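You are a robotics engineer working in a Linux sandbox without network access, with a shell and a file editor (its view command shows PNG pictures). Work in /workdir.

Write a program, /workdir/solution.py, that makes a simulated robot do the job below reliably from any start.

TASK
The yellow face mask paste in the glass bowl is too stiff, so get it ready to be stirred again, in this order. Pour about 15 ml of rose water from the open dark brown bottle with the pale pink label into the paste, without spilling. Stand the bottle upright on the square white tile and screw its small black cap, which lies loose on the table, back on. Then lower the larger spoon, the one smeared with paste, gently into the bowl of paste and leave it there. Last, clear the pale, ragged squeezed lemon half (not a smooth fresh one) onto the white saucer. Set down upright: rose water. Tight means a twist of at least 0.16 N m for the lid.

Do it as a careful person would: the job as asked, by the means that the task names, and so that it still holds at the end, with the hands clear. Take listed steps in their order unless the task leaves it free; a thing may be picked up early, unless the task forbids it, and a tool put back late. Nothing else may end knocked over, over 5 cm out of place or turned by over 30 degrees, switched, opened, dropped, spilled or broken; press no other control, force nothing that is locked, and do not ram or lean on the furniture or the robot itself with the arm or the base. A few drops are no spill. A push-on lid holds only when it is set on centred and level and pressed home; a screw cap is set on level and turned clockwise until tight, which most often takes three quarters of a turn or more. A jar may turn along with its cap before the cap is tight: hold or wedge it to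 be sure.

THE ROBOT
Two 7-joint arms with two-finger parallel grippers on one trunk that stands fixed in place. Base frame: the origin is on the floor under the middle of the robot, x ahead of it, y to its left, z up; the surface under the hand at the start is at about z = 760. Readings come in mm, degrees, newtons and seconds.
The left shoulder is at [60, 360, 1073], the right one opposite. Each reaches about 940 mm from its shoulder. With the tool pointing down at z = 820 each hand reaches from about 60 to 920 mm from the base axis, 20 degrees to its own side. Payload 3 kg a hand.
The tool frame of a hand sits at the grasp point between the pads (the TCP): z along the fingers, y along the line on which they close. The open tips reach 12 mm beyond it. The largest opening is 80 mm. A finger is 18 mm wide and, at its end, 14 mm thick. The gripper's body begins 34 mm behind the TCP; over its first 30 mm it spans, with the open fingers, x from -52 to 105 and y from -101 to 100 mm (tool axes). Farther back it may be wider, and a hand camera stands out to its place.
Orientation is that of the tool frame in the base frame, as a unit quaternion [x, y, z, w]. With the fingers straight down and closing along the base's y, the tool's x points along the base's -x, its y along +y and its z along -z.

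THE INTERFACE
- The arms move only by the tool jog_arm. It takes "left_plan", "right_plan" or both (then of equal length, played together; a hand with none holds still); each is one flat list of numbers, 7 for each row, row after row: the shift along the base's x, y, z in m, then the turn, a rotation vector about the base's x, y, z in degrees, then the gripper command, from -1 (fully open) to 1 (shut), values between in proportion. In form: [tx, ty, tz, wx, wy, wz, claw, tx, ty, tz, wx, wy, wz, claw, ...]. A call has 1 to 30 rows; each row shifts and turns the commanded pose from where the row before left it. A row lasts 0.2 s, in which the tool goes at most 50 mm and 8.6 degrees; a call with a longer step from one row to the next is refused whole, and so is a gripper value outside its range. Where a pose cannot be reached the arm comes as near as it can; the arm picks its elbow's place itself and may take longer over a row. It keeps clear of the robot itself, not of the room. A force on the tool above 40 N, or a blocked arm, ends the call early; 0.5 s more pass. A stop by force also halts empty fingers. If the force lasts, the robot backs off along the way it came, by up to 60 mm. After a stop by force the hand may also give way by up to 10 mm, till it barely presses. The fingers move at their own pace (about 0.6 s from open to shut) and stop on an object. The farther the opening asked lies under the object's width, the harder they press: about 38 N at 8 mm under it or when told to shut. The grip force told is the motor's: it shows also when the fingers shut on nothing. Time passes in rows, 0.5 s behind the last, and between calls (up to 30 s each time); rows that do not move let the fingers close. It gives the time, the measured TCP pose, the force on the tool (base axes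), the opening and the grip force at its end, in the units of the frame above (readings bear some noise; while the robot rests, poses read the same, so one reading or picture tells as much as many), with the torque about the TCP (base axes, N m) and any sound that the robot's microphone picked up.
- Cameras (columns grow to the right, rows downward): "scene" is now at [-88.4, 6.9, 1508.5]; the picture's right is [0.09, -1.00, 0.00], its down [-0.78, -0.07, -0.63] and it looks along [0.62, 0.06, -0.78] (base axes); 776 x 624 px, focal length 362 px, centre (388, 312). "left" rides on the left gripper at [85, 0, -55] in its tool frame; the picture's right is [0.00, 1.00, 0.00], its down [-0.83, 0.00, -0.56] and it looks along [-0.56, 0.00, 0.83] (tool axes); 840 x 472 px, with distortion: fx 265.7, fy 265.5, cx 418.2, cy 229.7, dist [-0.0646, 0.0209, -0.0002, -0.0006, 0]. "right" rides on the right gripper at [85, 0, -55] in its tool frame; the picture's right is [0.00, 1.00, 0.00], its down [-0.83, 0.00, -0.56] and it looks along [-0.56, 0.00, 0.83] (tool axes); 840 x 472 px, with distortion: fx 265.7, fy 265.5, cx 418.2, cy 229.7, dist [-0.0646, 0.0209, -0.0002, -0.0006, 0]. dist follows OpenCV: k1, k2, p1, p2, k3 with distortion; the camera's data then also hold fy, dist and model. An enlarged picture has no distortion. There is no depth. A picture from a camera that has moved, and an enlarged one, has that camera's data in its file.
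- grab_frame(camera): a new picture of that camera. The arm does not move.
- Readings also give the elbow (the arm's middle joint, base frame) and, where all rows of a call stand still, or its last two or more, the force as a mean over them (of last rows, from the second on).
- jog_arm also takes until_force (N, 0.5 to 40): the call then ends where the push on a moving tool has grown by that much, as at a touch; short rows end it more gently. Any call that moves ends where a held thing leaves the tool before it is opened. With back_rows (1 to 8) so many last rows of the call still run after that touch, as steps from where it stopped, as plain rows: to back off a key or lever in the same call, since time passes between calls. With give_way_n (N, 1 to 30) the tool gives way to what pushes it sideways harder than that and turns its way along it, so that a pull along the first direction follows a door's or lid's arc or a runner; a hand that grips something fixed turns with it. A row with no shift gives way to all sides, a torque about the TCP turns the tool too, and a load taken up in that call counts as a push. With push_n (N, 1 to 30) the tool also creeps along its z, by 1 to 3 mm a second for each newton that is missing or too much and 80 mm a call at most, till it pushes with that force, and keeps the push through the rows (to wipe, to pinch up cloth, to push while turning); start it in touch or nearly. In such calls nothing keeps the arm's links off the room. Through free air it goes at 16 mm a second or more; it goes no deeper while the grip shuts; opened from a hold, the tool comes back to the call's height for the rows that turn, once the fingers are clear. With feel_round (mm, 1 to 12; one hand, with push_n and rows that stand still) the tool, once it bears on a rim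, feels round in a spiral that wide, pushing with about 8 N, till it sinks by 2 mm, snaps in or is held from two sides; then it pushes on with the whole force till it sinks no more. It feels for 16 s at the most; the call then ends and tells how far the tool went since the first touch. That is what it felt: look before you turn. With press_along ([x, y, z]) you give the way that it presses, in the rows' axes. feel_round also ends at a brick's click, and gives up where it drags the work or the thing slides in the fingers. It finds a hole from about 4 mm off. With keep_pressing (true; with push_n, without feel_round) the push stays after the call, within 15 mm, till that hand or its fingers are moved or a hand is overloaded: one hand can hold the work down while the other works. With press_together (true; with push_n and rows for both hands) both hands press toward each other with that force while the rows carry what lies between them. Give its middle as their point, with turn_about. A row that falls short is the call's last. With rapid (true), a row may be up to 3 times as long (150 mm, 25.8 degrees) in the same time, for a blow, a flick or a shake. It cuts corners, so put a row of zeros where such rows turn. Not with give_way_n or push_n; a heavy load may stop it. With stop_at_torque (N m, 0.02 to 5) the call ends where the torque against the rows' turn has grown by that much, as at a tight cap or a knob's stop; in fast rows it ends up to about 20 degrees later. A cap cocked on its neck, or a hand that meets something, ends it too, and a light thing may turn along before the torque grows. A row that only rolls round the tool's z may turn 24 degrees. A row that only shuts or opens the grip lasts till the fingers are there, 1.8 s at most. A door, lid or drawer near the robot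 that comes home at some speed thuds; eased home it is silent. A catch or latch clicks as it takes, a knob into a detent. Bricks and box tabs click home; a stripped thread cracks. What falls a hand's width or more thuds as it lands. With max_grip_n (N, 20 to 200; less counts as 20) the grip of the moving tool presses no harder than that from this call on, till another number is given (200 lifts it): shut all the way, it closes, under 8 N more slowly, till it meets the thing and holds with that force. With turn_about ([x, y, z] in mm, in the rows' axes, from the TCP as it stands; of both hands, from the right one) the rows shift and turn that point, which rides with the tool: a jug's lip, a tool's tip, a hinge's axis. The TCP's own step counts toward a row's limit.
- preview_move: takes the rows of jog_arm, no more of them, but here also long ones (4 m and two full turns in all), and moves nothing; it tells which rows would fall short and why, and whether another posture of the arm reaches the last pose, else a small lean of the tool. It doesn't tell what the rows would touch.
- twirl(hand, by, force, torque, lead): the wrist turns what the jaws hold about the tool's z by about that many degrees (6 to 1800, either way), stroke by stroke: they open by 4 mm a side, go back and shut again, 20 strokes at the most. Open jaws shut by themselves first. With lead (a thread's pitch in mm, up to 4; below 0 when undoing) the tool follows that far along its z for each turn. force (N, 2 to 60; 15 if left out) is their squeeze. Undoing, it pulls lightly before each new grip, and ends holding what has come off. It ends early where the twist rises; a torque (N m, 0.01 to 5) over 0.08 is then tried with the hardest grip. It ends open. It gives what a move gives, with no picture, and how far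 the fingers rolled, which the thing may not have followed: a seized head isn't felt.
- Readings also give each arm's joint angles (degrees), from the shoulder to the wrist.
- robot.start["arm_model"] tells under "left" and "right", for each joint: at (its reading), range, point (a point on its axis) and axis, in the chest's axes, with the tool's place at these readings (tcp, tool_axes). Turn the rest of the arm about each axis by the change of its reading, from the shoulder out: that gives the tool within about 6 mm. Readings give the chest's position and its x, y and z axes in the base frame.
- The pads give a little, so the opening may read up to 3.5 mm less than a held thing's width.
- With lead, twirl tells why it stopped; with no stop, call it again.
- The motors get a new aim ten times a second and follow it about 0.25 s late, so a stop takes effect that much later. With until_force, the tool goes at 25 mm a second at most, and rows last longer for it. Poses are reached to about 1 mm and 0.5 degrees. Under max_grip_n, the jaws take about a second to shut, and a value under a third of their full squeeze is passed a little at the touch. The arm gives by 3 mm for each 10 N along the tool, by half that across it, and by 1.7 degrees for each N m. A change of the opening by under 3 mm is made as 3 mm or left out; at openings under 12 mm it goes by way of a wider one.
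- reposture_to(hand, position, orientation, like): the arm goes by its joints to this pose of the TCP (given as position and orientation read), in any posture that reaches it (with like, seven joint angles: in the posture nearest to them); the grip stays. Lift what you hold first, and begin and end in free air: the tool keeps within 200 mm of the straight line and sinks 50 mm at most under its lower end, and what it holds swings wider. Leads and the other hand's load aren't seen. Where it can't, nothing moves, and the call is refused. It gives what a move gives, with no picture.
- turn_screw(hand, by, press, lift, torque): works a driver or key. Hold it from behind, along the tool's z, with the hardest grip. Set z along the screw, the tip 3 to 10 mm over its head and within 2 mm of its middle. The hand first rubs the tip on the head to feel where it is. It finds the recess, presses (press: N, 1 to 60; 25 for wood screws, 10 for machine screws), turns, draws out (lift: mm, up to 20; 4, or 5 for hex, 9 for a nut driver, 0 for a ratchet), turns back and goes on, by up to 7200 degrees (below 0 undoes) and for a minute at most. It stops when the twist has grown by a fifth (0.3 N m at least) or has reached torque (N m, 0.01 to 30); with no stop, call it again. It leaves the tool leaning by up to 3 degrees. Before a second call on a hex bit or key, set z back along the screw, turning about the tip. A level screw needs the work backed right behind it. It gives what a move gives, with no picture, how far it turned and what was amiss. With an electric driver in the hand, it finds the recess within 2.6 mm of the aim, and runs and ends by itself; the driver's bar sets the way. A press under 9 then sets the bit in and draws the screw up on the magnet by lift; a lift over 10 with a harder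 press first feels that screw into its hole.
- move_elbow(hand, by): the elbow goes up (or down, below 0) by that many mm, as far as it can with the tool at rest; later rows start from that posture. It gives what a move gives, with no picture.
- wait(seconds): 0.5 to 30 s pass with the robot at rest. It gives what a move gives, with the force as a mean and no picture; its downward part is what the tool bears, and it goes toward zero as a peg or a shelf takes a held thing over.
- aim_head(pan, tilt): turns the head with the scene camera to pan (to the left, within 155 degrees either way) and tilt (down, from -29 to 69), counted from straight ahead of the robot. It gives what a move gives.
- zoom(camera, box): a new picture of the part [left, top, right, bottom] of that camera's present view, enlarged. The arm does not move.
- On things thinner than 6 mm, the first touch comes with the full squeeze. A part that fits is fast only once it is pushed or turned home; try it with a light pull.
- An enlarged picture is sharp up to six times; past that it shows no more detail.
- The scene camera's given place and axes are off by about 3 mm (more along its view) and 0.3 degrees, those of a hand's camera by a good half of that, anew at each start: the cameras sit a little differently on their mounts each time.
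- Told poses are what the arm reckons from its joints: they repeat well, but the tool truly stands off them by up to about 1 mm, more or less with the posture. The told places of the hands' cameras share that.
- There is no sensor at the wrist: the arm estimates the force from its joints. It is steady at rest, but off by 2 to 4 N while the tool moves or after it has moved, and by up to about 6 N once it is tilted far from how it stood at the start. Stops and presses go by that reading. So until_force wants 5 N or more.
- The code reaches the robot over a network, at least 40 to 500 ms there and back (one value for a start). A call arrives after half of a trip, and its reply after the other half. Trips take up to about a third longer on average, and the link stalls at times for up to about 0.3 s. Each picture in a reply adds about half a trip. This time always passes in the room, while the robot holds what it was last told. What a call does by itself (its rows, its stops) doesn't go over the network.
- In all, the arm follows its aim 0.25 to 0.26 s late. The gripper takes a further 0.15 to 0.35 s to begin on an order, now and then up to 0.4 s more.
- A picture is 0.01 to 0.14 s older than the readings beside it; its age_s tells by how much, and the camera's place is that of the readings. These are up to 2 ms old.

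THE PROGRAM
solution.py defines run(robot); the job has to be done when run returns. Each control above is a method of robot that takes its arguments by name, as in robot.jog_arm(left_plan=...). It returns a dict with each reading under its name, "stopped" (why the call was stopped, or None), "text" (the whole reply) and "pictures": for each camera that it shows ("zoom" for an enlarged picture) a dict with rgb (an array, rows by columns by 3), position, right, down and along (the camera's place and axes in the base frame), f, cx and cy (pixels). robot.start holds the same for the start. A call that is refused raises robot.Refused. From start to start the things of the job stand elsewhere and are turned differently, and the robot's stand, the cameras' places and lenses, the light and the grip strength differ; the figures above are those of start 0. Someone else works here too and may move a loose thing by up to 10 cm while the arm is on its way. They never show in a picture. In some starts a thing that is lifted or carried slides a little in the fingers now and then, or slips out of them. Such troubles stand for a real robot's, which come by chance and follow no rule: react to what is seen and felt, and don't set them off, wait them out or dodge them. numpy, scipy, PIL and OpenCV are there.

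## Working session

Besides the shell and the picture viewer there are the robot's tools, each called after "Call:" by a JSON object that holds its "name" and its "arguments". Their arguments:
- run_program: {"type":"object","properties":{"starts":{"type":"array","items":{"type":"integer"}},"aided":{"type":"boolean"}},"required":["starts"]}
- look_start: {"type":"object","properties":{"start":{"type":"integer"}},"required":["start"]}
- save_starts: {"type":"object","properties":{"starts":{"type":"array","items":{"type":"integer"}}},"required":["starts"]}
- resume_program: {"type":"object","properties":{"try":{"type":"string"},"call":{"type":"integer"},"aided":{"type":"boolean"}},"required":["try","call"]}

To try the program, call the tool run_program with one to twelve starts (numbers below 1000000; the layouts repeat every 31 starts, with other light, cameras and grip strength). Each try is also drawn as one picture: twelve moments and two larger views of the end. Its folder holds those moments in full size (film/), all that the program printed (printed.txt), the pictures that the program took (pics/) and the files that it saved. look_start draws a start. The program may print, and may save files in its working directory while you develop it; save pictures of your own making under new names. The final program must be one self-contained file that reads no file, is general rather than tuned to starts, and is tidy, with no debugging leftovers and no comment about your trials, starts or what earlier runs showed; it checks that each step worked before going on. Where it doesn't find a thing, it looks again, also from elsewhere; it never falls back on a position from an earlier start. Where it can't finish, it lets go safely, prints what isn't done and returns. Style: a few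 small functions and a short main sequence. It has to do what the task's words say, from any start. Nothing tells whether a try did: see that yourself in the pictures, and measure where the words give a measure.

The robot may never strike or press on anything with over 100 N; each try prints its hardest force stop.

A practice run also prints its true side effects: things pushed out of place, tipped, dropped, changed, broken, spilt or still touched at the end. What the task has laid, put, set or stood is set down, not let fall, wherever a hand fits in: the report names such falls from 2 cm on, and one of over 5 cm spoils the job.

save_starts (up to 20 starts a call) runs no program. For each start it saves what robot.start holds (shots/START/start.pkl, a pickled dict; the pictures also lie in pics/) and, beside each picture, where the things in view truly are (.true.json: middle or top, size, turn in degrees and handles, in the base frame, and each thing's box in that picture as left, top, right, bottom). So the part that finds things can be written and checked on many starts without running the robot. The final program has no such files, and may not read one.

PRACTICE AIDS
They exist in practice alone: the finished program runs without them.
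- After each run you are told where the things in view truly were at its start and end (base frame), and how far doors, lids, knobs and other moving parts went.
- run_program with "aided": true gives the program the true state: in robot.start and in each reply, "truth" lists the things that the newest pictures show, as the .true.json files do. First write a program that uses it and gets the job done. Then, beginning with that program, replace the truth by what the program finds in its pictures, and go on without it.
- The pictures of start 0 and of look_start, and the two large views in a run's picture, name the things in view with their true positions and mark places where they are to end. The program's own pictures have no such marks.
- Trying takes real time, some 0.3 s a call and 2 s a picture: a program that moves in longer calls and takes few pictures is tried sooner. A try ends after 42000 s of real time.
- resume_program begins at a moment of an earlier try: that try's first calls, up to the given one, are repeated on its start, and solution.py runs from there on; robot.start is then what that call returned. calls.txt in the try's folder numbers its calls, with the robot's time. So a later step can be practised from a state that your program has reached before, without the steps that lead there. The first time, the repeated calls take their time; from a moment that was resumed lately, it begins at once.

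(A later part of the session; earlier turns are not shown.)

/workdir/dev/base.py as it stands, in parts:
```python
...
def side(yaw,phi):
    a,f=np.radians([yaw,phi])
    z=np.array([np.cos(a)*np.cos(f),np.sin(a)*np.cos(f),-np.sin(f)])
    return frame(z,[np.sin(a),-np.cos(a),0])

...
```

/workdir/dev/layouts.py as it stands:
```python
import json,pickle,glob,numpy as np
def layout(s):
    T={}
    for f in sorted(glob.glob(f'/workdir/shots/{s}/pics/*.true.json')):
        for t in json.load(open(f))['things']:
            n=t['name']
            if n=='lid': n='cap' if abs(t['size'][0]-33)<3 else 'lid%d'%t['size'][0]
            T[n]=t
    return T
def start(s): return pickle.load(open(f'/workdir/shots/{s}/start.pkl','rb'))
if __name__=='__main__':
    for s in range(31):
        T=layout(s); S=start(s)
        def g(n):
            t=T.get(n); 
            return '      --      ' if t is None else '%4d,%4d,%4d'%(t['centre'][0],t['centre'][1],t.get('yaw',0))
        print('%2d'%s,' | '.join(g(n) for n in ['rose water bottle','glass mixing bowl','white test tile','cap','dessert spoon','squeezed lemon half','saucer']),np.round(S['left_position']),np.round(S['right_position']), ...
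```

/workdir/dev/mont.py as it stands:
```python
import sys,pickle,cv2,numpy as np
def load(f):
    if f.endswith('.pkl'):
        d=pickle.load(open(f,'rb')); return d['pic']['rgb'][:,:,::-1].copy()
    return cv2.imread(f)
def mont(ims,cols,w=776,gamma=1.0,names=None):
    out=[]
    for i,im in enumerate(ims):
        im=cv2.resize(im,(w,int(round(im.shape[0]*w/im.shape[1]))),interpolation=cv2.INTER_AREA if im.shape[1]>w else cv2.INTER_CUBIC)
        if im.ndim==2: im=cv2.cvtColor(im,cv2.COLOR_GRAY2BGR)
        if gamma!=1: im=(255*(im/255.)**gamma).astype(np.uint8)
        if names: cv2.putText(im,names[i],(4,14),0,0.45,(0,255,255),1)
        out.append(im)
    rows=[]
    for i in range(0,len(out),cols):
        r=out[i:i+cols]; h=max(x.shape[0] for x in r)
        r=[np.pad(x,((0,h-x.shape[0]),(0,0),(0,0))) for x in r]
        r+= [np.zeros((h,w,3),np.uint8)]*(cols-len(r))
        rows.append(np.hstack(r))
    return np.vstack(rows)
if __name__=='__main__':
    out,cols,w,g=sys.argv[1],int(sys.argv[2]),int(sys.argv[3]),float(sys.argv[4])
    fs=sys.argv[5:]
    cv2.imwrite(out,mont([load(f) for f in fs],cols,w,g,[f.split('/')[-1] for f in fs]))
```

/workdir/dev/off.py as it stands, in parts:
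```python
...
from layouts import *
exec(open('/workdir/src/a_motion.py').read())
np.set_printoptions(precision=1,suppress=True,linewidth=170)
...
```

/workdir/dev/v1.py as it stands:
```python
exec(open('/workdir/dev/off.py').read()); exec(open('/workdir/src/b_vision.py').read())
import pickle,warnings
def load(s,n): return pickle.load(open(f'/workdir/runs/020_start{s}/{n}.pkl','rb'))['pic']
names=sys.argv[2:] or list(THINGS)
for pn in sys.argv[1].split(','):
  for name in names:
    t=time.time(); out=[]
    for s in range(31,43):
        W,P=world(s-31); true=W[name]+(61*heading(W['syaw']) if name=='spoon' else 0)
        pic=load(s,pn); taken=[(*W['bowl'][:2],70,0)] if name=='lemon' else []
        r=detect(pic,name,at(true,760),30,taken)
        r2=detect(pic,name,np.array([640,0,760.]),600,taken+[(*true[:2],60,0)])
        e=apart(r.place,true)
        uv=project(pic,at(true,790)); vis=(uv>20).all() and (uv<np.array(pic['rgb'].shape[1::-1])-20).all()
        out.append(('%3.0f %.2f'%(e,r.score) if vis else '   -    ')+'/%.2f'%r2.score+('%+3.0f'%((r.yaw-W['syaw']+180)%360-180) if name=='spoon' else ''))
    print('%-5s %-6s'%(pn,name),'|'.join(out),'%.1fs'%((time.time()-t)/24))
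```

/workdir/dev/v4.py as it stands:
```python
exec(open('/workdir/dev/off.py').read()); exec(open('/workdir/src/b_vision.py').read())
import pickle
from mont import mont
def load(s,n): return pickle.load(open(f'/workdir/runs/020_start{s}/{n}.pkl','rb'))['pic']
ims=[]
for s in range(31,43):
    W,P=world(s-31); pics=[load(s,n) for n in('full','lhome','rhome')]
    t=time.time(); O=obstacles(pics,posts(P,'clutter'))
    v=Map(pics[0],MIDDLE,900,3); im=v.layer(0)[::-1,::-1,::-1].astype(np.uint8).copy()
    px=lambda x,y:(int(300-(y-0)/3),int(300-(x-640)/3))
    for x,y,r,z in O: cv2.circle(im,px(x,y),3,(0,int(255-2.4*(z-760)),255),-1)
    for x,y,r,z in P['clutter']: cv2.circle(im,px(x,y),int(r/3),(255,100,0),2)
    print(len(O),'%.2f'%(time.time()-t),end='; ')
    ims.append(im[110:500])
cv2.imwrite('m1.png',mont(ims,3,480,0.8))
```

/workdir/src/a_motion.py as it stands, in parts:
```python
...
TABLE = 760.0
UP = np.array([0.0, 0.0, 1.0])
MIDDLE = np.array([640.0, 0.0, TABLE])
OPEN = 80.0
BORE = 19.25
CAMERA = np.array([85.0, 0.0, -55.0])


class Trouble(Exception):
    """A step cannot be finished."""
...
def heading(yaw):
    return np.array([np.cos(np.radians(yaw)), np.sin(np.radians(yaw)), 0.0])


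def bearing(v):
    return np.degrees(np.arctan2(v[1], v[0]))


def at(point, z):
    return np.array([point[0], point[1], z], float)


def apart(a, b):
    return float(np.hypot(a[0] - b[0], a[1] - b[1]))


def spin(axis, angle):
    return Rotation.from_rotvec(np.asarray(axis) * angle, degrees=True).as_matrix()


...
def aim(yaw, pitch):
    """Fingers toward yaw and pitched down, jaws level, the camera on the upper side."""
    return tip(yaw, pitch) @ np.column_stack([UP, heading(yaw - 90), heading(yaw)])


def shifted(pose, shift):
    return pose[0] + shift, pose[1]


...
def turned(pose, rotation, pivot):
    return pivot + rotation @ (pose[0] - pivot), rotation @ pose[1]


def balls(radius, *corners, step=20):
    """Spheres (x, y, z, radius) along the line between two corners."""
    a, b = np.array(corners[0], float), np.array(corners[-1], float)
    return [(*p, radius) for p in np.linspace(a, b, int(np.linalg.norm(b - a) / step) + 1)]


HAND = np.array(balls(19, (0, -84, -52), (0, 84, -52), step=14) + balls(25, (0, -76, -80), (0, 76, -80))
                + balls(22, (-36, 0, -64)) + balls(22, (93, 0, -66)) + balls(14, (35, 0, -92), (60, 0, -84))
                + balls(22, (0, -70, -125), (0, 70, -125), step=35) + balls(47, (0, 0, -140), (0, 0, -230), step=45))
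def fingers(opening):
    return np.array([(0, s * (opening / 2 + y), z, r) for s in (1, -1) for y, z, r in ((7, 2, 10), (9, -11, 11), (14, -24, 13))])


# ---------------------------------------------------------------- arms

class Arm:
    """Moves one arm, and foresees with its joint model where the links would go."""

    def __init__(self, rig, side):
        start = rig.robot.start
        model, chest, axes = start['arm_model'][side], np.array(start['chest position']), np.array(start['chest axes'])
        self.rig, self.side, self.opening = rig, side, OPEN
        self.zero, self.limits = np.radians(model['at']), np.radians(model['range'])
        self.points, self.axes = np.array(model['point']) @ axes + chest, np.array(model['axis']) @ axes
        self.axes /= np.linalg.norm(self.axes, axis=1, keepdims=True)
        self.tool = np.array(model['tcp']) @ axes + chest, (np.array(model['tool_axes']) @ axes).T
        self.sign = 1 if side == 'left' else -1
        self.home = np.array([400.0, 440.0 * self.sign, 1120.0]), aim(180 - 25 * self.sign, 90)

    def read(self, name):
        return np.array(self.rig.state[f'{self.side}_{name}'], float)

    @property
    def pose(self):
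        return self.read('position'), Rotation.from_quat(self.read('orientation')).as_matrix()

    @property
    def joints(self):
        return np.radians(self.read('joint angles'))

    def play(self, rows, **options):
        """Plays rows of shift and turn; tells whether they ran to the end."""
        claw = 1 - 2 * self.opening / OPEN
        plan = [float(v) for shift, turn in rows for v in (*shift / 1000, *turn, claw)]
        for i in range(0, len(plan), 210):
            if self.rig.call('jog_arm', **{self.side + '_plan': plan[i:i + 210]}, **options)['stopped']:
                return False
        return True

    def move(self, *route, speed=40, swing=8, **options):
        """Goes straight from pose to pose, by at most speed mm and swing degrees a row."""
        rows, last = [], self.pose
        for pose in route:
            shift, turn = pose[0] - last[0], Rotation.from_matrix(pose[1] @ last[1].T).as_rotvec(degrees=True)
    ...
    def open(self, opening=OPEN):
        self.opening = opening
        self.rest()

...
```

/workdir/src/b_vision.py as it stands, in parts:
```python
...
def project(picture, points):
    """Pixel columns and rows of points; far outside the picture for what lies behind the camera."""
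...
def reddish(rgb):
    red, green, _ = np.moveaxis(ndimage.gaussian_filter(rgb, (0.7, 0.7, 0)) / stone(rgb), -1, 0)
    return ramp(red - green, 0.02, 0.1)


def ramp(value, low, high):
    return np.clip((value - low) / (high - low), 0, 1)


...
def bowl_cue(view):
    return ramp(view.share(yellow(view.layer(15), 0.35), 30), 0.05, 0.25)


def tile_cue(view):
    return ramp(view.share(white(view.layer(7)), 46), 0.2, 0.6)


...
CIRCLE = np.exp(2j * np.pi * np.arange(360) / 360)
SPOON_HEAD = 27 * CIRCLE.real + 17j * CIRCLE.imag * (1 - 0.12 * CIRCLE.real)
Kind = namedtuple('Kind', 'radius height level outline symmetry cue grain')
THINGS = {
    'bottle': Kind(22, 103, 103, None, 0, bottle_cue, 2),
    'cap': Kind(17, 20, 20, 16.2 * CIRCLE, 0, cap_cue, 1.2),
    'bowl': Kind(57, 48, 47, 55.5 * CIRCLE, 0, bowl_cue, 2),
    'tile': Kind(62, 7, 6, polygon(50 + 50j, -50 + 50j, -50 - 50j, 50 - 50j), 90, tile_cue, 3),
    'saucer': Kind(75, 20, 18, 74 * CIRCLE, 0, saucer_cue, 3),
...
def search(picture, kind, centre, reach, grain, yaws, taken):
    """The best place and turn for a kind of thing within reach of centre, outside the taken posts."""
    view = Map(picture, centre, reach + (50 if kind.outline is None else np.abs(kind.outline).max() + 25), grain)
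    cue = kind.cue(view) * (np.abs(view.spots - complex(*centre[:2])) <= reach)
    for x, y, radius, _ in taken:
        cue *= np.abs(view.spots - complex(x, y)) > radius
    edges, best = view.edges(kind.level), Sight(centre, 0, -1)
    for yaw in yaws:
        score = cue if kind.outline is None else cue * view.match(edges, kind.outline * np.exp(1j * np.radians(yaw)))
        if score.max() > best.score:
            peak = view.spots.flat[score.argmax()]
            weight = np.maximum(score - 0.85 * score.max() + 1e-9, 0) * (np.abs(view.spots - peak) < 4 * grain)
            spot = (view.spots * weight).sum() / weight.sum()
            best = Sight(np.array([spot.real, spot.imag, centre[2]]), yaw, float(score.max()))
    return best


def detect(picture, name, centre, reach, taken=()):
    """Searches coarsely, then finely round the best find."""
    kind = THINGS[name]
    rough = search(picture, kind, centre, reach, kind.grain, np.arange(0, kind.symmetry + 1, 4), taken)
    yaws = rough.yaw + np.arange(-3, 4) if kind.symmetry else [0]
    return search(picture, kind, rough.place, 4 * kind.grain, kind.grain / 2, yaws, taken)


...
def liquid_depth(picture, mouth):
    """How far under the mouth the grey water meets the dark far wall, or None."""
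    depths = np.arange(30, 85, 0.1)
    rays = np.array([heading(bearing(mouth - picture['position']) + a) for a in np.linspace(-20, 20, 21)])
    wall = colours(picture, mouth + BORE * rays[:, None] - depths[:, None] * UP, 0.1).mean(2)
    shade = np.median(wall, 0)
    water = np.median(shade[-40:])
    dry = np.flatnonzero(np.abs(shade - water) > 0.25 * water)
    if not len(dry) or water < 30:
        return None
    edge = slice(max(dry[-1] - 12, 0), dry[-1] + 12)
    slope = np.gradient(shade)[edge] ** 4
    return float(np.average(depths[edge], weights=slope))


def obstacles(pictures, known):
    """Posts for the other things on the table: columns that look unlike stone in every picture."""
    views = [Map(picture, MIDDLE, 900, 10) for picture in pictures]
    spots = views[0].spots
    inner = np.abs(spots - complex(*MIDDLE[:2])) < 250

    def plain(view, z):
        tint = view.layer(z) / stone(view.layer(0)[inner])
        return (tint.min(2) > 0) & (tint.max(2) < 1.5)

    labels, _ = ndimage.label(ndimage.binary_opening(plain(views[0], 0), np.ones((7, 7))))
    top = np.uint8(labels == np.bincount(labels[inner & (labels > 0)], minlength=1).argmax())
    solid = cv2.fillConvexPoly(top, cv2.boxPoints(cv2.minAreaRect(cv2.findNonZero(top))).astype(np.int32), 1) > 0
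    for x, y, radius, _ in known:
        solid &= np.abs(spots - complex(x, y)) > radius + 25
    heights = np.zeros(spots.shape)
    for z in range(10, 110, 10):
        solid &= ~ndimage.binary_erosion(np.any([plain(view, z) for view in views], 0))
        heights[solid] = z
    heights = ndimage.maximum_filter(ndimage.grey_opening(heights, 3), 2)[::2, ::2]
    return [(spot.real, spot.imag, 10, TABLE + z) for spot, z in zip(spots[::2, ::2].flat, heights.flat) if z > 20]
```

View /workdir/m1.png

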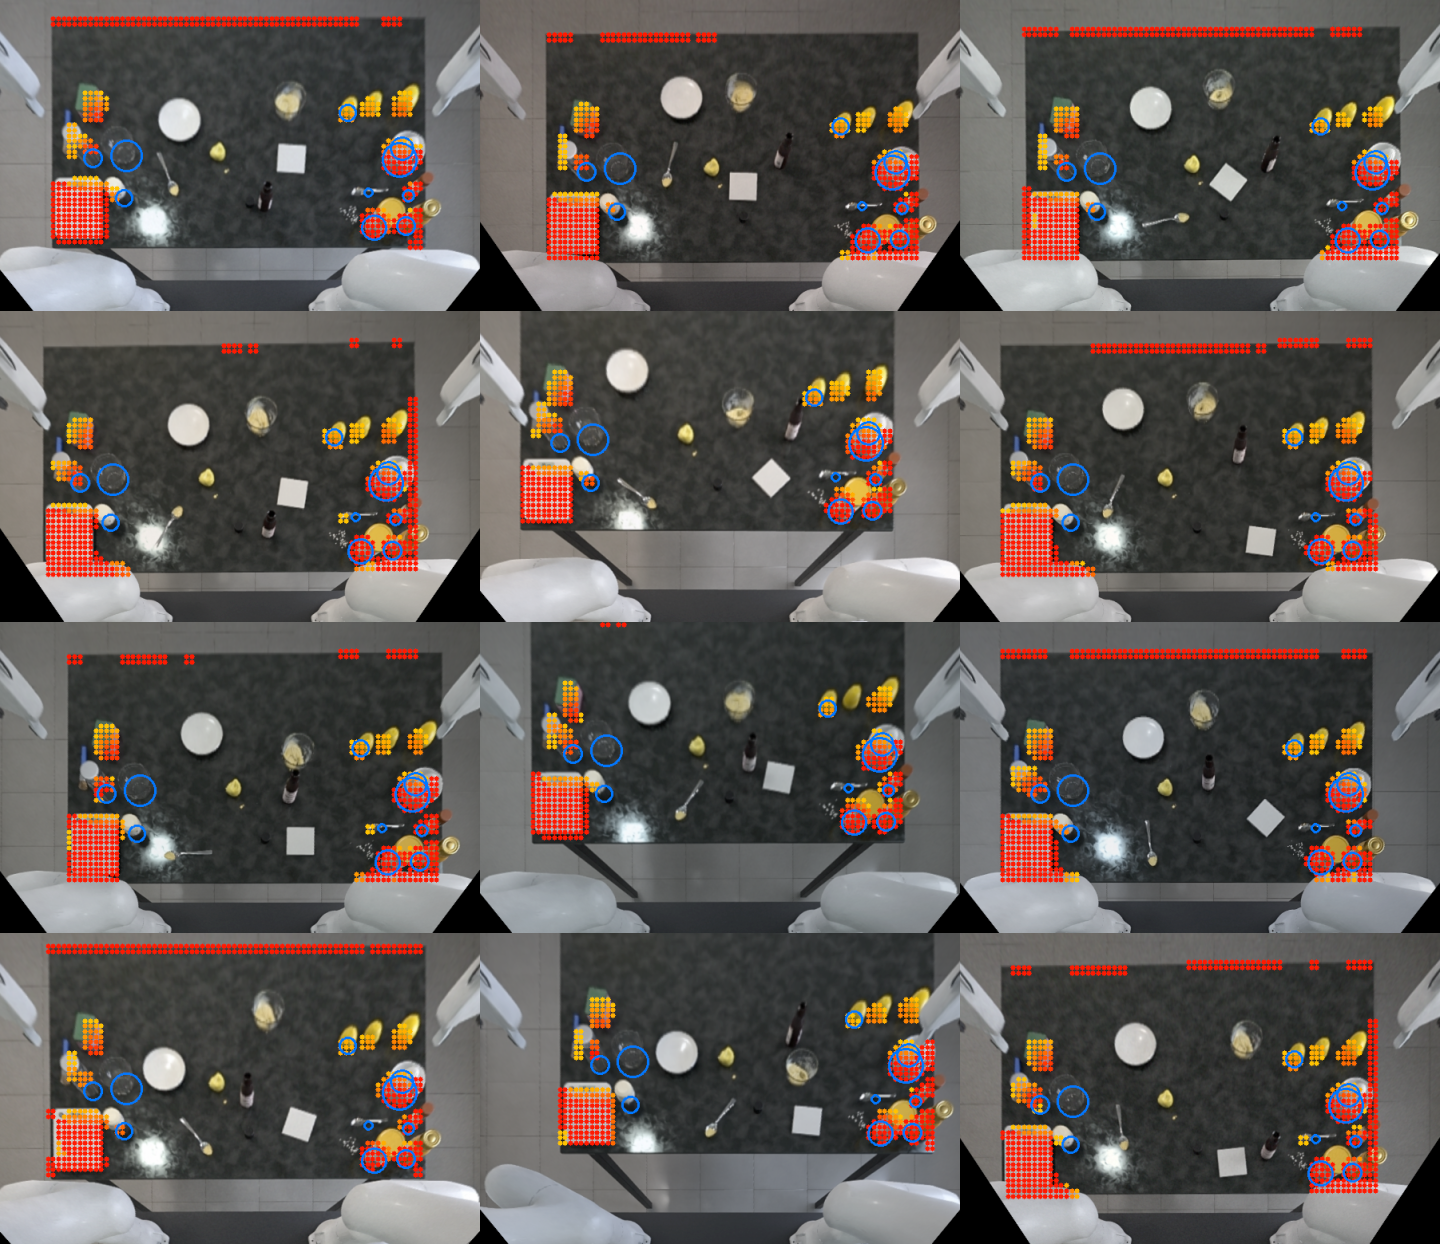

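```bash
cd /workdir && python - <<'EOF'
s=open('src/b_vision.py').read()
s=s.replace("for z in range(10, 110, 10):\n        solid &=","for z in range(30, 110, 10):\n        solid &=")
s=s.replace("solid = cv2.fillConvexPoly(top, cv2.boxPoints(cv2.minAreaRect(cv2.findNonZero(top))).astype(np.int32), 1) > 0",
"solid = ndimage.binary_erosion(cv2.fillConvexPoly(top, cv2.boxPoints(cv2.minAreaRect(cv2.findNonZero(top))).astype(np.int32), 1), iterations=3)")
s=s.replace("heights[solid] = z\n","heights[solid] = z + 5\n").replace("if z > 20]","if z]")
s=s.replace('''def tile_cue(''','''def glass_cue(view):
    return (1 - bowl_cue(view)) * (1 - tile_cue(view))


def tile_cue(''')
s=s.replace("""    'tile': Kind(""","""    'empty bowl': Kind(57, 48, 47, 55.5 * CIRCLE, 0, glass_cue, 2),
    'tile': Kind(""")
open('src/b_vision.py','w').write(s)
s=open('dev/v4.py').read()
s=s.replace("    print(len(O)","""    for pn in ('all','lhome'):
        r=detect(load(s,pn),'empty bowl',MIDDLE,600); r2=detect(load(s,pn),'empty bowl',MIDDLE,600,[(*P['clutter'][8][:2],30,0)]); print(pn,'%.0f %.2f/%.2f'%(apart(r.place,P['clutter'][8]),r.score,r2.score),end=' ')
    print(len(O)""")
open('dev/v4.py','w').write(s)
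EOF
python dev/v4.py
```

```text
all 8 0.43/0.40 lhome 4 0.55/0.42 543 1.59; all 6 0.47/0.38 lhome 4 0.55/0.26 477 1.56; all 7 0.49/0.35 lhome 4 0.52/0.33 512 1.52; all 7 0.48/0.37 lhome 2 0.45/0.15 417 1.57; all 12 0.43/0.43 lhome 4 0.36/0.40 542 1.57; all 2 0.55/0.35 lhome 4 0.49/0.27 499 1.52; all 1 0.50/0.38 lhome 5 0.49/0.34 475 1.43; all 987 0.51/0.51 lhome 4 0.47/0.39 570 1.40; all 3 0.53/0.47 lhome 2 0.55/0.30 494 1.40; all 18 0.42/0.41 lhome 5 0.41/0.41 567 1.36; all 7 0.41/0.41 lhome 9 0.44/0.28 561 1.59; all 1 0.43/0.41 lhome 1 0.48/0.25 501 1.58; 
```

View /workdir/m1.png

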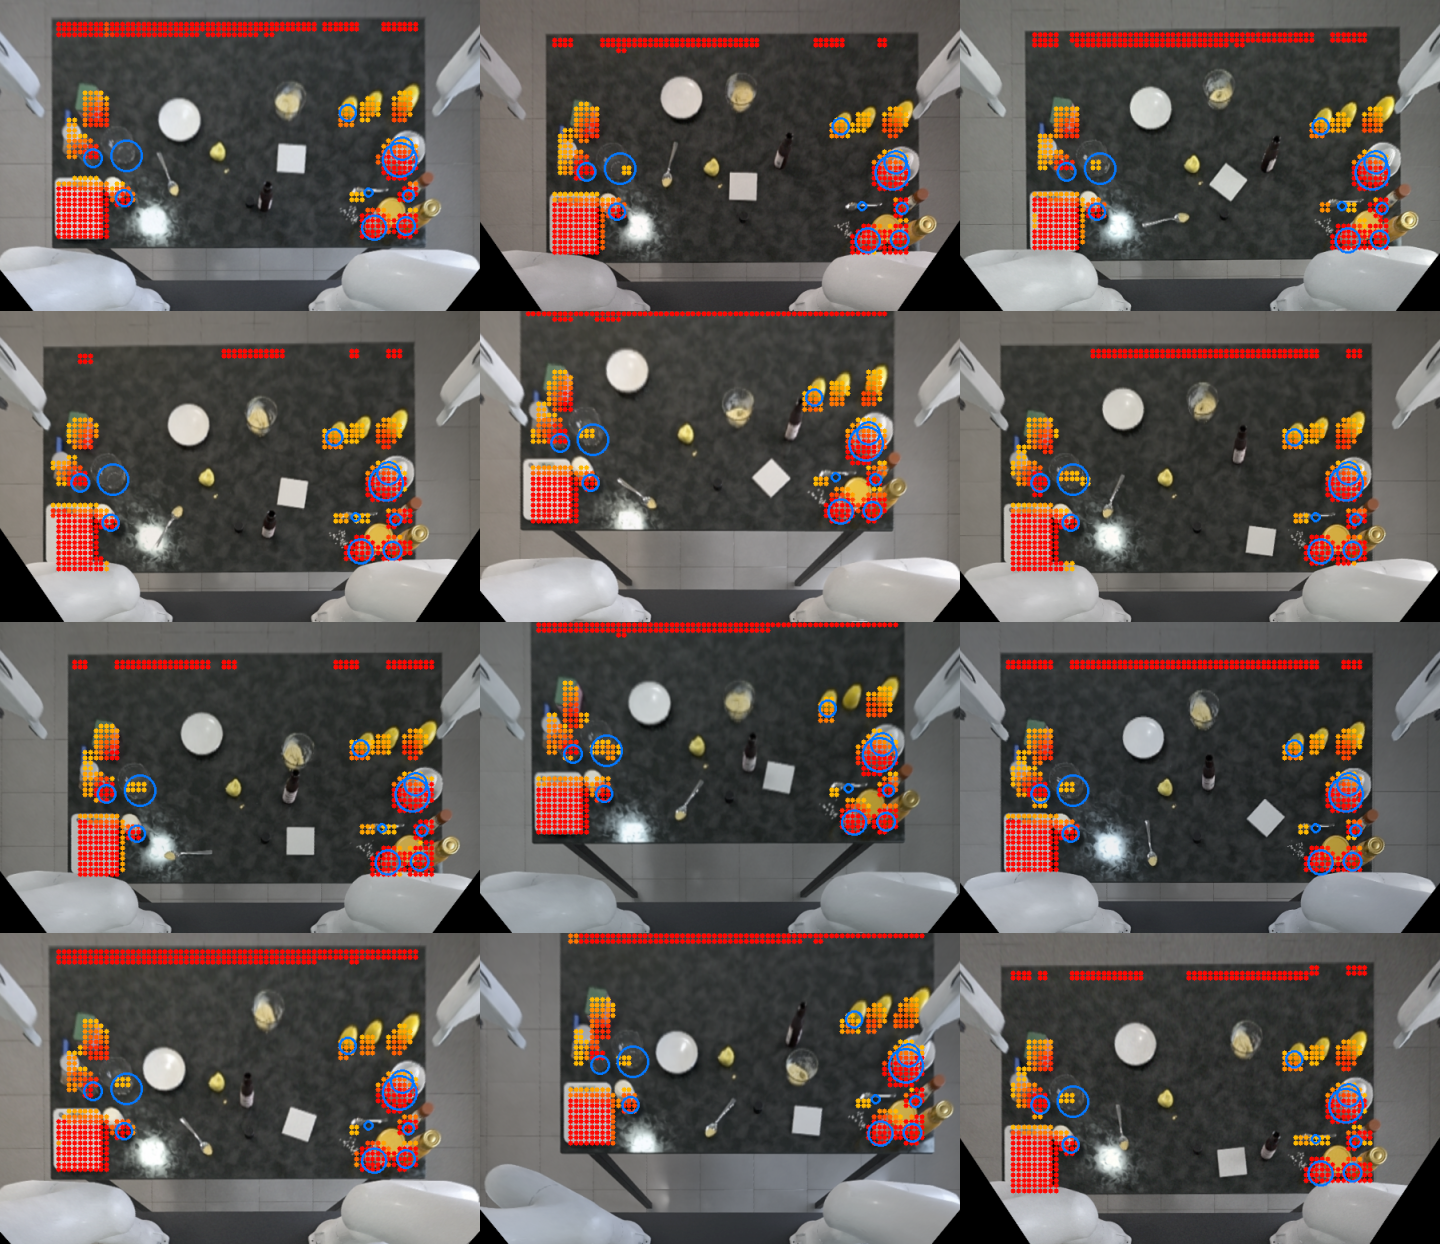

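```bash
cd /workdir && python - <<'EOF'
s=open('src/b_vision.py').read()
s=s.replace("    return ramp(red - green, 0.02, 0.1)","    return ramp((red - green) / np.maximum(green, 0.7), 0.04, 0.1)")
open('src/b_vision.py','w').write(s)
EOF
python dev/v1.py all,rhome,rmid bottle; ls runs/014_start2/*.pkl runs/016_start2/*.pkl runs/01[789]_start2/*.pkl | tr '\n' ' '
cat > dev/v5.py <<'EOF'
exec(open('/workdir/dev/off.py').read()); exec(open('/workdir/src/b_vision.py').read())
import pickle,glob
for f,name,true in [('014_start2/cap_pre','cap',(390,-90)),('014_start2/cap_prez','cap',(390,-90))]+[(f[5:-4],'lemon',(568,25)) for f in glob.glob('runs/01[789]_start2/lemon_top*.pkl')]+[(f[5:-4],'saucer',(776,176)) for f in glob.glob('runs/01[789]_start2/lemon_over*.pkl')]+[(f[5:-4],'bowl',(816,-71)) for f in glob.glob('runs/01[789]_start2/spoon_over*.pkl')]+[(f[5:-4],'spoon',(379.5,66.6)) for f in glob.glob('runs/01[789]_start2/spoon_top*.pkl')]:
    pic=pickle.load(open(f'runs/{f}.pkl','rb'))['pic']
    r=detect(pic,name,at(true,760),25); print(f,name,r.place[:2]-true,r.yaw,'%.2f'%r.score)
EOF
python dev/v5.py
```

```text
all   bottle   4 0.89/0.11|  5 0.62/0.01|  8 0.87/0.00|  5 0.77/0.48|  8 0.61/0.07|  2 0.76/0.42|  6 0.89/0.00|  7 0.73/0.00|  4 0.85/0.43| 13 0.84/0.10|  6 0.85/0.03|  2 0.88/0.31 0.4s
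rhome bottle   2 0.78/0.26|  6 0.87/0.13|  4 0.89/0.04|  4 0.85/0.08|  3 0.68/0.23|  2 0.81/0.09|  4 0.85/0.07|  3 0.52/0.06| 31 0.00/0.10|  8 0.52/0.05|  1 0.73/0.03|  1 0.96/0.03 0.4s
rmid  bottle  12 0.12/0.00| 12 0.55/0.01| 18 0.64/0.01| 12 0.26/0.01|  5 0.59/0.06|  2 0.90/0.07|  2 0.87/0.01|  2 0.76/0.03|  2 0.95/0.05|  3 0.91/0.01|  4 0.75/0.02|  1 0.90/0.06 0.4s
runs/014_start2/cap_held.pkl runs/014_start2/cap_heldz.pkl runs/014_start2/cap_pre.pkl runs/014_start2/cap_prez.pkl runs/014_start2/hover.pkl runs/014_start2/hover_s.pkl runs/014_start2/seton.pkl runs/014_start2/seton_s.pkl runs/016_start2/both_home.pkl runs/016_start2/spoon_down.pkl runs/016_start2/spoon_down_s.pkl runs/016_start2/spoon_end_s.pkl runs/016_start2/spoon_free.pkl runs/016_start2/spoon_held.pkl runs/016_start2/spoon_left.pkl runs/016_start2/spoon_lifted.pkl runs/016_start2/spoon_over.pkl runs/016_start2/spoon_side.pkl runs/016_start2/spoon_top.pkl runs/016_start2/spoon_topz.pkl runs/017_start2/spoon_over.pkl runs/017_start2/spoon_top.pkl runs/017_start2/spoon_topz.pkl runs/018_start2/spoon_down.pkl runs/018_start2/spoon_down_s.pkl runs/018_start2/spoon_end_s.pkl runs/018_start2/spoon_free.pkl runs/018_start2/spoon_left.pkl runs/018_start2/spoon_over.pkl runs/018_start2/spoon_top.pkl runs/018_start2/spoon_topz.pkl runs/019_start2/end.pkl runs/019_start2/lemon_held.pkl runs/019_start2/lemon_left.pkl runs/019_start2/lemon_over.pkl runs/019_start2/lemon_top.pkl runs/019_start2/lemon_topz.pkl 014_start2/cap_pre cap [ 0.8 -0.7] 0 0.56
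014_start2/cap_prez cap [0.6 0.5] 0 0.60
019_start2/lemon_top lemon [ 5.2 -0.9] 0 0.90
019_start2/lemon_topz lemon [ 5.  -0.9] 0 0.90
019_start2/lemon_over saucer [ 1.2 -0.3] 0 0.87
018_start2/spoon_over bowl [-1.3  1.9] 0 0.48
017_start2/spoon_over bowl [0.2 1. ] 0 0.69
018_start2/spoon_topz spoon [ 0.1 -0.4] 278 0.87
018_start2/spoon_top spoon [ 0.3 -1. ] 278 0.88
017_start2/spoon_topz spoon [ 0.3 -0.7] 278 0.90
017_start2/spoon_top spoon [ 0.4 -0.7] 278 0.89
```

```bash
cd /workdir && sed -i 's|np.maximum(green, 0.7), 0.04, 0.1)|np.maximum(green, 0.7), 0.03, 0.085)|' src/b_vision.py && python - <<'EOF'
s=open('src/a_motion.py').read()
head=s[:s.index('# ---------------------------------------------------------------- arms')]
head=head.replace("OPEN = 80.0\nBORE = 19.25\nCAMERA = np.array([85.0, 0.0, -55.0])\n","SAFE = TABLE + 200\nOPEN = 80.0\n")
head=head.replace('''def balls(''','''def raised(pose):
    return at(pose[0], max(pose[0][2], SAFE)), pose[1]


def difference(a, b):
    """The shift and the turn that lead from one pose to another."""
    return b[0] - a[0], Rotation.from_matrix(b[1] @ a[1].T).as_rotvec(degrees=True)


def balls(''')
arms='''# ---------------------------------------------------------------- arms

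class Arm:
    """Moves one arm, and foresees with its joint model where the links would go."""

    def __init__(self, rig, side):
        start = rig.robot.start
        model, chest, axes = start['arm_model'][side], np.array(start['chest position']), np.array(start['chest axes'])
        self.rig, self.side, self.opening, self.taken_at = rig, side, OPEN, None
        self.zero, self.limits = np.radians(model['at']), np.radians(model['range'])
        self.points, self.axes = np.array(model['point']) @ axes + chest, np.array(model['axis']) @ axes
        self.axes /= np.linalg.norm(self.axes, axis=1, keepdims=True)
        self.tool = np.array(model['tcp']) @ axes + chest, (np.array(model['tool_axes']) @ axes).T
        self.sign = 1 if side == 'left' else -1
        self.home, self.posture = (np.array([400.0, 440.0 * self.sign, 1120.0]), aim(180 - 25 * self.sign, 90)), None
        self.mount = start['pictures'][side], self.pose

    def read(self, name):
        return np.array(self.rig.state[f'{self.side}_{name}'], float)

    @property
    def pose(self):
        return self.read('position'), Rotation.from_quat(self.read('orientation')).as_matrix()

    @property
    def joints(self):
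        return np.radians(self.read('joint angles'))

    @property
    def width(self):
        return float(self.read('width'))

    @property
    def other(self):
        return self.rig.left if self is self.rig.right else self.rig.right

    @property
    def lens(self):
        """The data of the hand's camera where it is now."""
        (picture, then), now = self.mount, self.pose
        turn = now[1] @ then[1].T
        return dict(picture, position=now[0] + turn @ (picture['position'] - then[0]),
                    **{axis: turn @ picture[axis] for axis in ('right', 'down', 'along')})

    def rows(self, route, speed, swing):
        """Rows that go straight from pose to pose, by at most speed mm and swing degrees each."""
        rows = []
        for shift, turn in map(difference, [self.pose, *route], route):
            count = int(max(np.linalg.norm(shift) / speed, np.linalg.norm(turn) / swing)) + 1
            rows += [[*shift / count / 1000, *turn / count, 1 - 2 * self.opening / OPEN]] * count
        return rows

    def play(self, rows, control='jog_arm', **options):
        return self.rig.call(control, **{self.side + '_plan': np.ravel(rows).tolist()}, **options)

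    def move(self, *route, speed=35, swing=7):
        """Goes along a route and makes sure of the arrival."""
        rows = self.rows(route, speed, swing)
        for i in range(0, len(rows), 30):
            if self.play(rows[i:i + 30])['stopped']:
                raise Trouble(f'the {self.side} arm has {self.rig.state["stopped"]}')
        shift, turn = difference(self.pose, route[-1])
        if np.linalg.norm(shift) > 6 or np.linalg.norm(turn) > 4:
            raise Trouble(f'the {self.side} hand fell short of its aim')

    def go(self, pose, **pace):
        self.move(*self.way(pose), **pace)

    def go_home(self):
        """Moves out of the scene camera's view, and into a posture that leaves all joints room."""
        if np.linalg.norm(self.pose[0] - self.home[0]) > 5:
            self.go(self.home, speed=45, swing=8)
        if self.posture is None:
            self.posture = self.joints
        elif np.abs(self.joints - self.posture).max() > 0.6:
            self.rig.call('reposture_to', hand=self.side, position=self.read('position').tolist(),
                          orientation=self.read('orientation').tolist(), like=np.degrees(self.posture).tolist())

    def touch_down(self, pose, margin):
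        """Lowers the hand to a pose, slowly for the last margin, and stops where it bears on something."""
        self.move(shifted(pose, margin * UP), speed=15)
        for _ in range(2):
            self.play(self.rows([shifted(pose, -3 * UP)], 3, 2), until_force=5)
            if self.pose[0][2] < pose[0][2] + 3:
                return

    def rest(self, rows=1, **options):
        return self.play(self.rows([self.pose], 1, 1) * rows, **options)

    def open(self, opening):
        self.opening = min(opening, OPEN)
        self.rest()

    def shut(self, force, narrowest, widest):
        """Closes the jaws with that force on a thing of known width."""
        self.opening = 0.0
        self.rest(max_grip_n=force)
        if not narrowest < self.width < widest:
            raise Trouble(f'the {self.side} hand closed to {self.width:.0f} mm and has missed')

    def winding(self, pose):
        """The hand's turn about the vertical, counted on the side that the wrist can turn to."""
        m = pose[1] @ aim(0, 90).T
        middle = bearing(pose[0] - self.points[0]) + 180 - 33 * self.sign
        return middle + (bearing([m[0, 0] + m[1, 1], m[1, 0] - m[0, 1]]) - middle + 180) % 360 - 180

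    def way(self, goal, start=None):
        """Poses that lead over everything on the table to a goal, turning the long way round where the wrist needs it."""
        a, b = raised(start or self.pose), raised(goal)
        turn = self.winding(b) - self.winding(a)
        lean = difference(a, (b[0], spin(UP, -turn) @ b[1]))[1]
        return [(a[0] + (b[0] - a[0]) * k, spin(UP, turn * k) @ spin(lean, k) @ a[1]) for k in (0, 1 / 3, 2 / 3, 1)] + [goal]

    def forward(self, q):
        """Tool position, tool axes, joint points and joint axes for each row of joint angles."""
        turns = Rotation.from_rotvec(((q - self.zero)[..., None] * self.axes).reshape(-1, 3)).as_matrix().reshape(-1, 7, 3, 3)
        rot, shift, points, axes = np.tile(np.eye(3), (len(q), 1, 1)), np.zeros((len(q), 3)), [], []
        for i in range(7):
            points.append(rot @ self.points[i] + shift)
            axes.append(rot @ self.axes[i])
            rot = rot @ turns[:, i]
            shift = points[-1] - rot @ self.points[i]
        return rot @ self.tool[0] + shift, rot @ self.tool[1], np.stack(points, 1), np.stack(axes, 1)

    def solve(self, q, position, rotation):
        """Least-motion joint angles for nearby poses, and by how far each is missed."""
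        for _ in range(4):
            p, r, points, axes = self.forward(q)
            error = np.hstack([(position - p) / 300, Rotation.from_matrix(rotation @ r.mT).as_rotvec()])
            jacobian = np.concatenate([np.cross(axes, p[:, None] - points) / 300, axes], 2)
            step = (jacobian @ np.linalg.solve(jacobian.mT @ jacobian + 1e-3 * np.eye(6), error[..., None]))[..., 0]
            q = np.clip(q + np.clip(step, -0.4, 0.4), *self.limits.T)
        return q, 300 * np.linalg.norm(error, axis=1)

    def body(self, q, opening):
        """Spheres that cover fingers, hand, wrist and forearm, for each row of joint angles."""
        p, r, points, _ = self.forward(q)
        parts = np.vstack([fingers(opening), HAND])
        forearm = [points[:, 4] + (points[:, 3] - points[:, 4]) * k for k in np.linspace(0, 1, 7)]
        centres = np.concatenate([p[:, None] + parts[:, :3] @ r.mT, np.stack(forearm, 1)], 1)
        return centres, np.r_[parts[:, 3], np.full(7, 62.0)]

    def foresee(self, routes, posts, opening, alone=False):
        """Rates routes of equally many poses: 1 with ample margin to joint limits, table, posts and other arm, below 0 if blocked."""
        q = np.tile(self.joints, (len(routes), 1))
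        p, r = self.forward(q)[:2]
        others, their_radii = self.other.body(self.other.joints[None], self.other.width)
        rating = np.ones(len(routes))
        for poses in zip(*(self.way(route[0]) + route[1:] for route in routes)):
            shift = np.array([pose[0] for pose in poses]) - p
            turn = Rotation.from_matrix(np.array([pose[1] for pose in poses]) @ r.mT).as_rotvec()
            count = int(max(np.linalg.norm(shift, axis=1).max() / 50, np.linalg.norm(turn, axis=1).max() / 0.25)) + 1
            for _ in range(count):
                p, r = p + shift / count, Rotation.from_rotvec(turn / count).as_matrix() @ r
                q, miss = self.solve(q, p, r)
                centres, radii = self.body(q, opening)
                free = np.minimum(q - self.limits[:, 0], self.limits[:, 1] - q).min(1)
                gaps = np.linalg.norm(centres[:, :, None] - others, axis=3) - their_radii - radii[:, None]
                rating = np.min([rating, np.degrees(np.minimum(free, q[:, 3] - 0.7)) / 20, 1.5 - miss / 2,
                                 room(centres, radii, posts) / 20, gaps.min((1, 2)) / 10 + 100 * alone], 0)
        return rating

    def reaches(self, route):
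        rows = self.rows(self.way(route[0]) + route[1:], 1000, 170)
        return 'fall short' not in self.play(rows[:30], 'preview_move')['text']


def room(centres, radii, posts):
    """The least gap of each set of spheres to the table (fingers apart) and to posts (x, y, radius, top)."""
    gaps = np.where(np.arange(len(radii)) < 6, 99, 2 * (centres[..., 2] - radii - TABLE))
    x, y, radius, top = np.array(posts, np.float32).T
    low = centres[..., 2] - radii < top.max() + 20
    near, size = centres[low].astype(np.float32), np.broadcast_to(radii, low.shape)[low]
    beside, above = np.hypot(near[:, :1] - x, near[:, 1:2] - y) - radius, near[:, 2:] - top
    distance = np.hypot(np.maximum(beside, 0), np.maximum(above, 0)) + np.minimum(np.maximum(beside, above), 0)
    gaps[low] = np.minimum(gaps[low], distance.min(1) - size)
    return gaps.min(1)
'''
open('src/a_motion.py','w').write(head+arms)
s=open('src/b_vision.py').read()
s=s.replace("'radius height level outline symmetry cue grain'","'radius height level outline symmetry cue grain least'")
for k,v in dict(bottle=0.5,cap=0.42,bowl=0.42,glass=0.4,tile=0.6,saucer=0.6,spoon=0.55,lemon=0.6).items():
    import re
    s=re.sub(r'(%s_cue, [\d.]+)\)'%k,r'\1, %s)'%v,s)
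s=s.replace("BORE * rays","19.25 * rays")
open('src/b_vision.py','w').write(s)
EOF
cat > src/c_rig.py <<'EOF'


# ---------------------------------------------------------------- robot and table

Option = namedtuple('Option', 'arm route cost', defaults=[0])


class Rig:
    """The robot with its latest readings, and what it has seen on the table."""

    def __init__(self, robot):
        self.robot, self.state, self.head = robot, dict(robot.start), None
        self.left, self.right = Arm(self, 'left'), Arm(self, 'right')
        self.loose, self.seen, self.fixed = list(THINGS), {}, []
        self.goal_depth = None

    def call(self, control, **arguments):
        reply = getattr(self.robot, control)(**arguments)
        self.state.update(reply)
        return reply

    def photo(self, camera):
        return self.call('grab_frame', camera=camera)['pictures'][camera]

    def zoom(self, camera, centre, radius, height=0):
        """An enlarged picture of an upright cylinder, as far as the camera sees it."""
        lens = self.head if camera == 'scene' else getattr(self, camera).lens
        ring = centre + radius * np.array([heading(yaw) for yaw in range(0, 360, 15)])
        pixels = project(lens, np.vstack([ring, ring + height * UP])).clip(0, lens['rgb'].shape[1::-1])
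        if np.ptp(pixels, axis=0).min() < 12:
            return self.photo(camera)
        return self.call('zoom', camera=camera, box=[int(v) for v in (*pixels.min(0), *pixels.max(0))])['pictures']['zoom']

    def inspect(self, name, camera, place):
        """A close look for a thing at a place: its sight, or None."""
        kind = THINGS[name]
        sight = detect(self.zoom(camera, place, kind.extent + 30, kind.height), name, place, 25)
        return sight if sight.score > kind.least else None

    def scan(self, name, camera, centre, reach, picture=None):
        """Looks over an area, then closely at its likeliest spots: the thing's sight, or None."""
        picture = picture or self.zoom(camera, centre, reach + THINGS[name].extent, THINGS[name].height)
        taken = self.posts_of('bowl') if name in ('lemon', 'spoon', 'empty bowl') else []
        for _ in range(3):
            guess = detect(picture, name, centre, reach, taken)
            sight = guess.score > 0.1 and self.inspect(name, camera, guess.place)
            if sight:
                return sight
            taken.append((*guess.place[:2], 30, 0))
        return None

    def locate(self, name, camera):
        """Sees a thing again, where it was or as far off as someone may have put it."""
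        place = self.seen.pop(name).place
        sight = self.inspect(name, camera, place) or self.scan(name, camera, place, 130)
        if not sight:
            raise Trouble(f'the {name} is no longer to be seen where it was')
        self.seen[name] = sight
        return sight

    def posts_of(self, name):
        if name not in self.seen:
            return []
        (place, yaw, _), kind = self.seen[name], THINGS[name]
        stations = np.arange(0, 150, 20) if name == 'spoon' else [0]
        return [(*(place - back * heading(yaw))[:2], kind.radius, place[2] + kind.height) for back in stations]

    def posts(self, *but):
        return self.fixed + [post for name in self.seen if name not in but for post in self.posts_of(name)]

    def choose(self, options, posts, opening):
        """The option with the most room, less its cost, that the robot's own preview confirms."""
        rated = []
        for arm in {option.arm for option in options}:
            own = [option for option in options if option.arm is arm]
            rated += zip(arm.foresee([option.route for option in own], posts, opening), own)
        rated.sort(key=lambda pair: pair[1].cost - pair[0] if pair[0] > 0.2 else 2 - pair[0])
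        for rating, option in rated[:15]:
            if rating > -0.3 and option.arm.reaches(option.route):
                return option
        raise Trouble('there is no free way for the hand')


def watch(rig, arm, place):
    """Brings an empty hand to where its camera looks down on a place from its own side."""
    yaws = bearing(arm.home[0] - place) + np.arange(-45, 46, 15)
    options = [Option(arm, [(at(place + 200 * heading(yaw), TABLE + 300), aim(yaw, 90))], abs(yaw - 90 * arm.sign) / 200) for yaw in yaws]
    arm.go(rig.choose(options, rig.posts(), OPEN).route[0], speed=45, swing=8)


def survey(rig, *needed):
    """Finds the loose things from the head; the hands' cameras then search the table for needed ones that it misses."""
    for arm in (rig.left, rig.right):
        arm.go_home()
    if rig.head is None:
        rig.call('aim_head', pan=0, tilt=48)
        rig.head = rig.photo('scene')
    picture = rig.zoom('scene', MIDDLE, 480)
    for name in rig.loose:
        sight = rig.scan(name, 'scene', MIDDLE, 560, picture)
        if sight:
            rig.seen[name] = sight
    if not rig.fixed:
        rig.fixed = obstacles([rig.head, rig.photo('left'), rig.photo('right')], rig.posts())
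    for name in needed:
        if name not in rig.seen:
            rig.seen[name] = hunt(rig, name)


def hunt(rig, name):
    for x, y in ((-180, -100), (-180, 100), (120, -100), (120, 100), (0, -300), (0, 300)):
        arm, place = rig.left if y > 0 else rig.right, MIDDLE + (x, y, 0)
        watch(rig, arm, place)
        sight = rig.scan(name, arm.side, place, 220)
        arm.go_home()
        if sight:
            return sight
    raise Trouble(f'the {name} is nowhere to be seen')


def approach(rig, name, plan, looks, watcher=None):
    """Follows a plan's route for its first poses, looking at the thing from each and planning anew if it has been moved.

    Tells the arm and the rest of the route, fitted to the last look.
    """
    for _ in range(4):
        if watcher:
            watch(rig, watcher, rig.seen[name].place)
            rig.locate(name, watcher.side)
        arm, route, _ = plan(rig.seen[name])
        for i in range(looks):
            arm.move(route[i], speed=20) if i else arm.go(route[0])
            before, now = rig.seen[name], rig.locate(name, (watcher or arm).side)
            turn = (now.yaw - before.yaw + 180) % 360 - 180 if name == 'spoon' else 0
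            if apart(before.place, now.place) > (15 if i else 30) or abs(turn) > 12:
                arm.move(*route[:i][::-1], raised(route[0]), speed=20)
                break
            route = [turned(shifted(pose, now.place - before.place), spin(UP, turn), now.place) for pose in route]
        else:
            return arm, route[looks:]
    raise Trouble(f'the {name} does not stay put')
EOF
python - <<'EOF'
s=open('/workdir/src/b_vision.py').read()
s=s.replace("Kind = namedtuple('Kind', 'radius height level outline symmetry cue grain least')\n",'''

class Kind(namedtuple('Kind', 'radius height level outline symmetry cue grain least')):
    """A thing's size; its outline at some level and the turn that repeats it; its colour cue; search grain and least score."""

    @property
    def extent(self):
        return self.radius + 15 if self.outline is None else np.abs(self.outline).max()


''')
s=s.replace("reach + (50 if kind.outline is None else np.abs(kind.outline).max() + 25)","reach + kind.extent + 25")
open('/workdir/src/b_vision.py','w').write(s)
EOF
sed -n '/^CIRCLE/,/^def search/p' src/b_vision.py
```

```text
CIRCLE = np.exp(2j * np.pi * np.arange(360) / 360)
SPOON_HEAD = 27 * CIRCLE.real + 17j * CIRCLE.imag * (1 - 0.12 * CIRCLE.real)


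class Kind(namedtuple('Kind', 'radius height level outline symmetry cue grain least')):
    """A thing's size; its outline at some level and the turn that repeats it; its colour cue; search grain and least score."""

    @property
    def extent(self):
        return self.radius + 15 if self.outline is None else np.abs(self.outline).max()


THINGS = {
    'bottle': Kind(22, 103, 103, None, 0, bottle_cue, 2, 0.5),
    'cap': Kind(17, 20, 20, 16.2 * CIRCLE, 0, cap_cue, 1.2, 0.42),
    'bowl': Kind(57, 48, 47, 55.5 * CIRCLE, 0, bowl_cue, 2, 0.42),
    'empty bowl': Kind(57, 48, 47, 55.5 * CIRCLE, 0, glass_cue, 2, 0.4),
    'tile': Kind(62, 7, 6, polygon(50 + 50j, -50 + 50j, -50 - 50j, 50 - 50j), 90, tile_cue, 3, 0.6),
    'saucer': Kind(75, 20, 18, 74 * CIRCLE, 0, saucer_cue, 3, 0.6),
    'spoon': Kind(18, 14, 9, polygon(*SPOON_HEAD[190::10], *SPOON_HEAD[:171:10], -60 + 3j, -148 + 6.5j, -148 - 6.5j, -60 - 3j), 360, spoon_cue, 3, 0.55),
    'lemon': Kind(30, 32, 16, None, 0, lemon_cue, 2, 0.6),
}
Sight = namedtuple('Sight', 'place yaw score')


def search(picture, kind, centre, reach, grain, yaws, taken):
```

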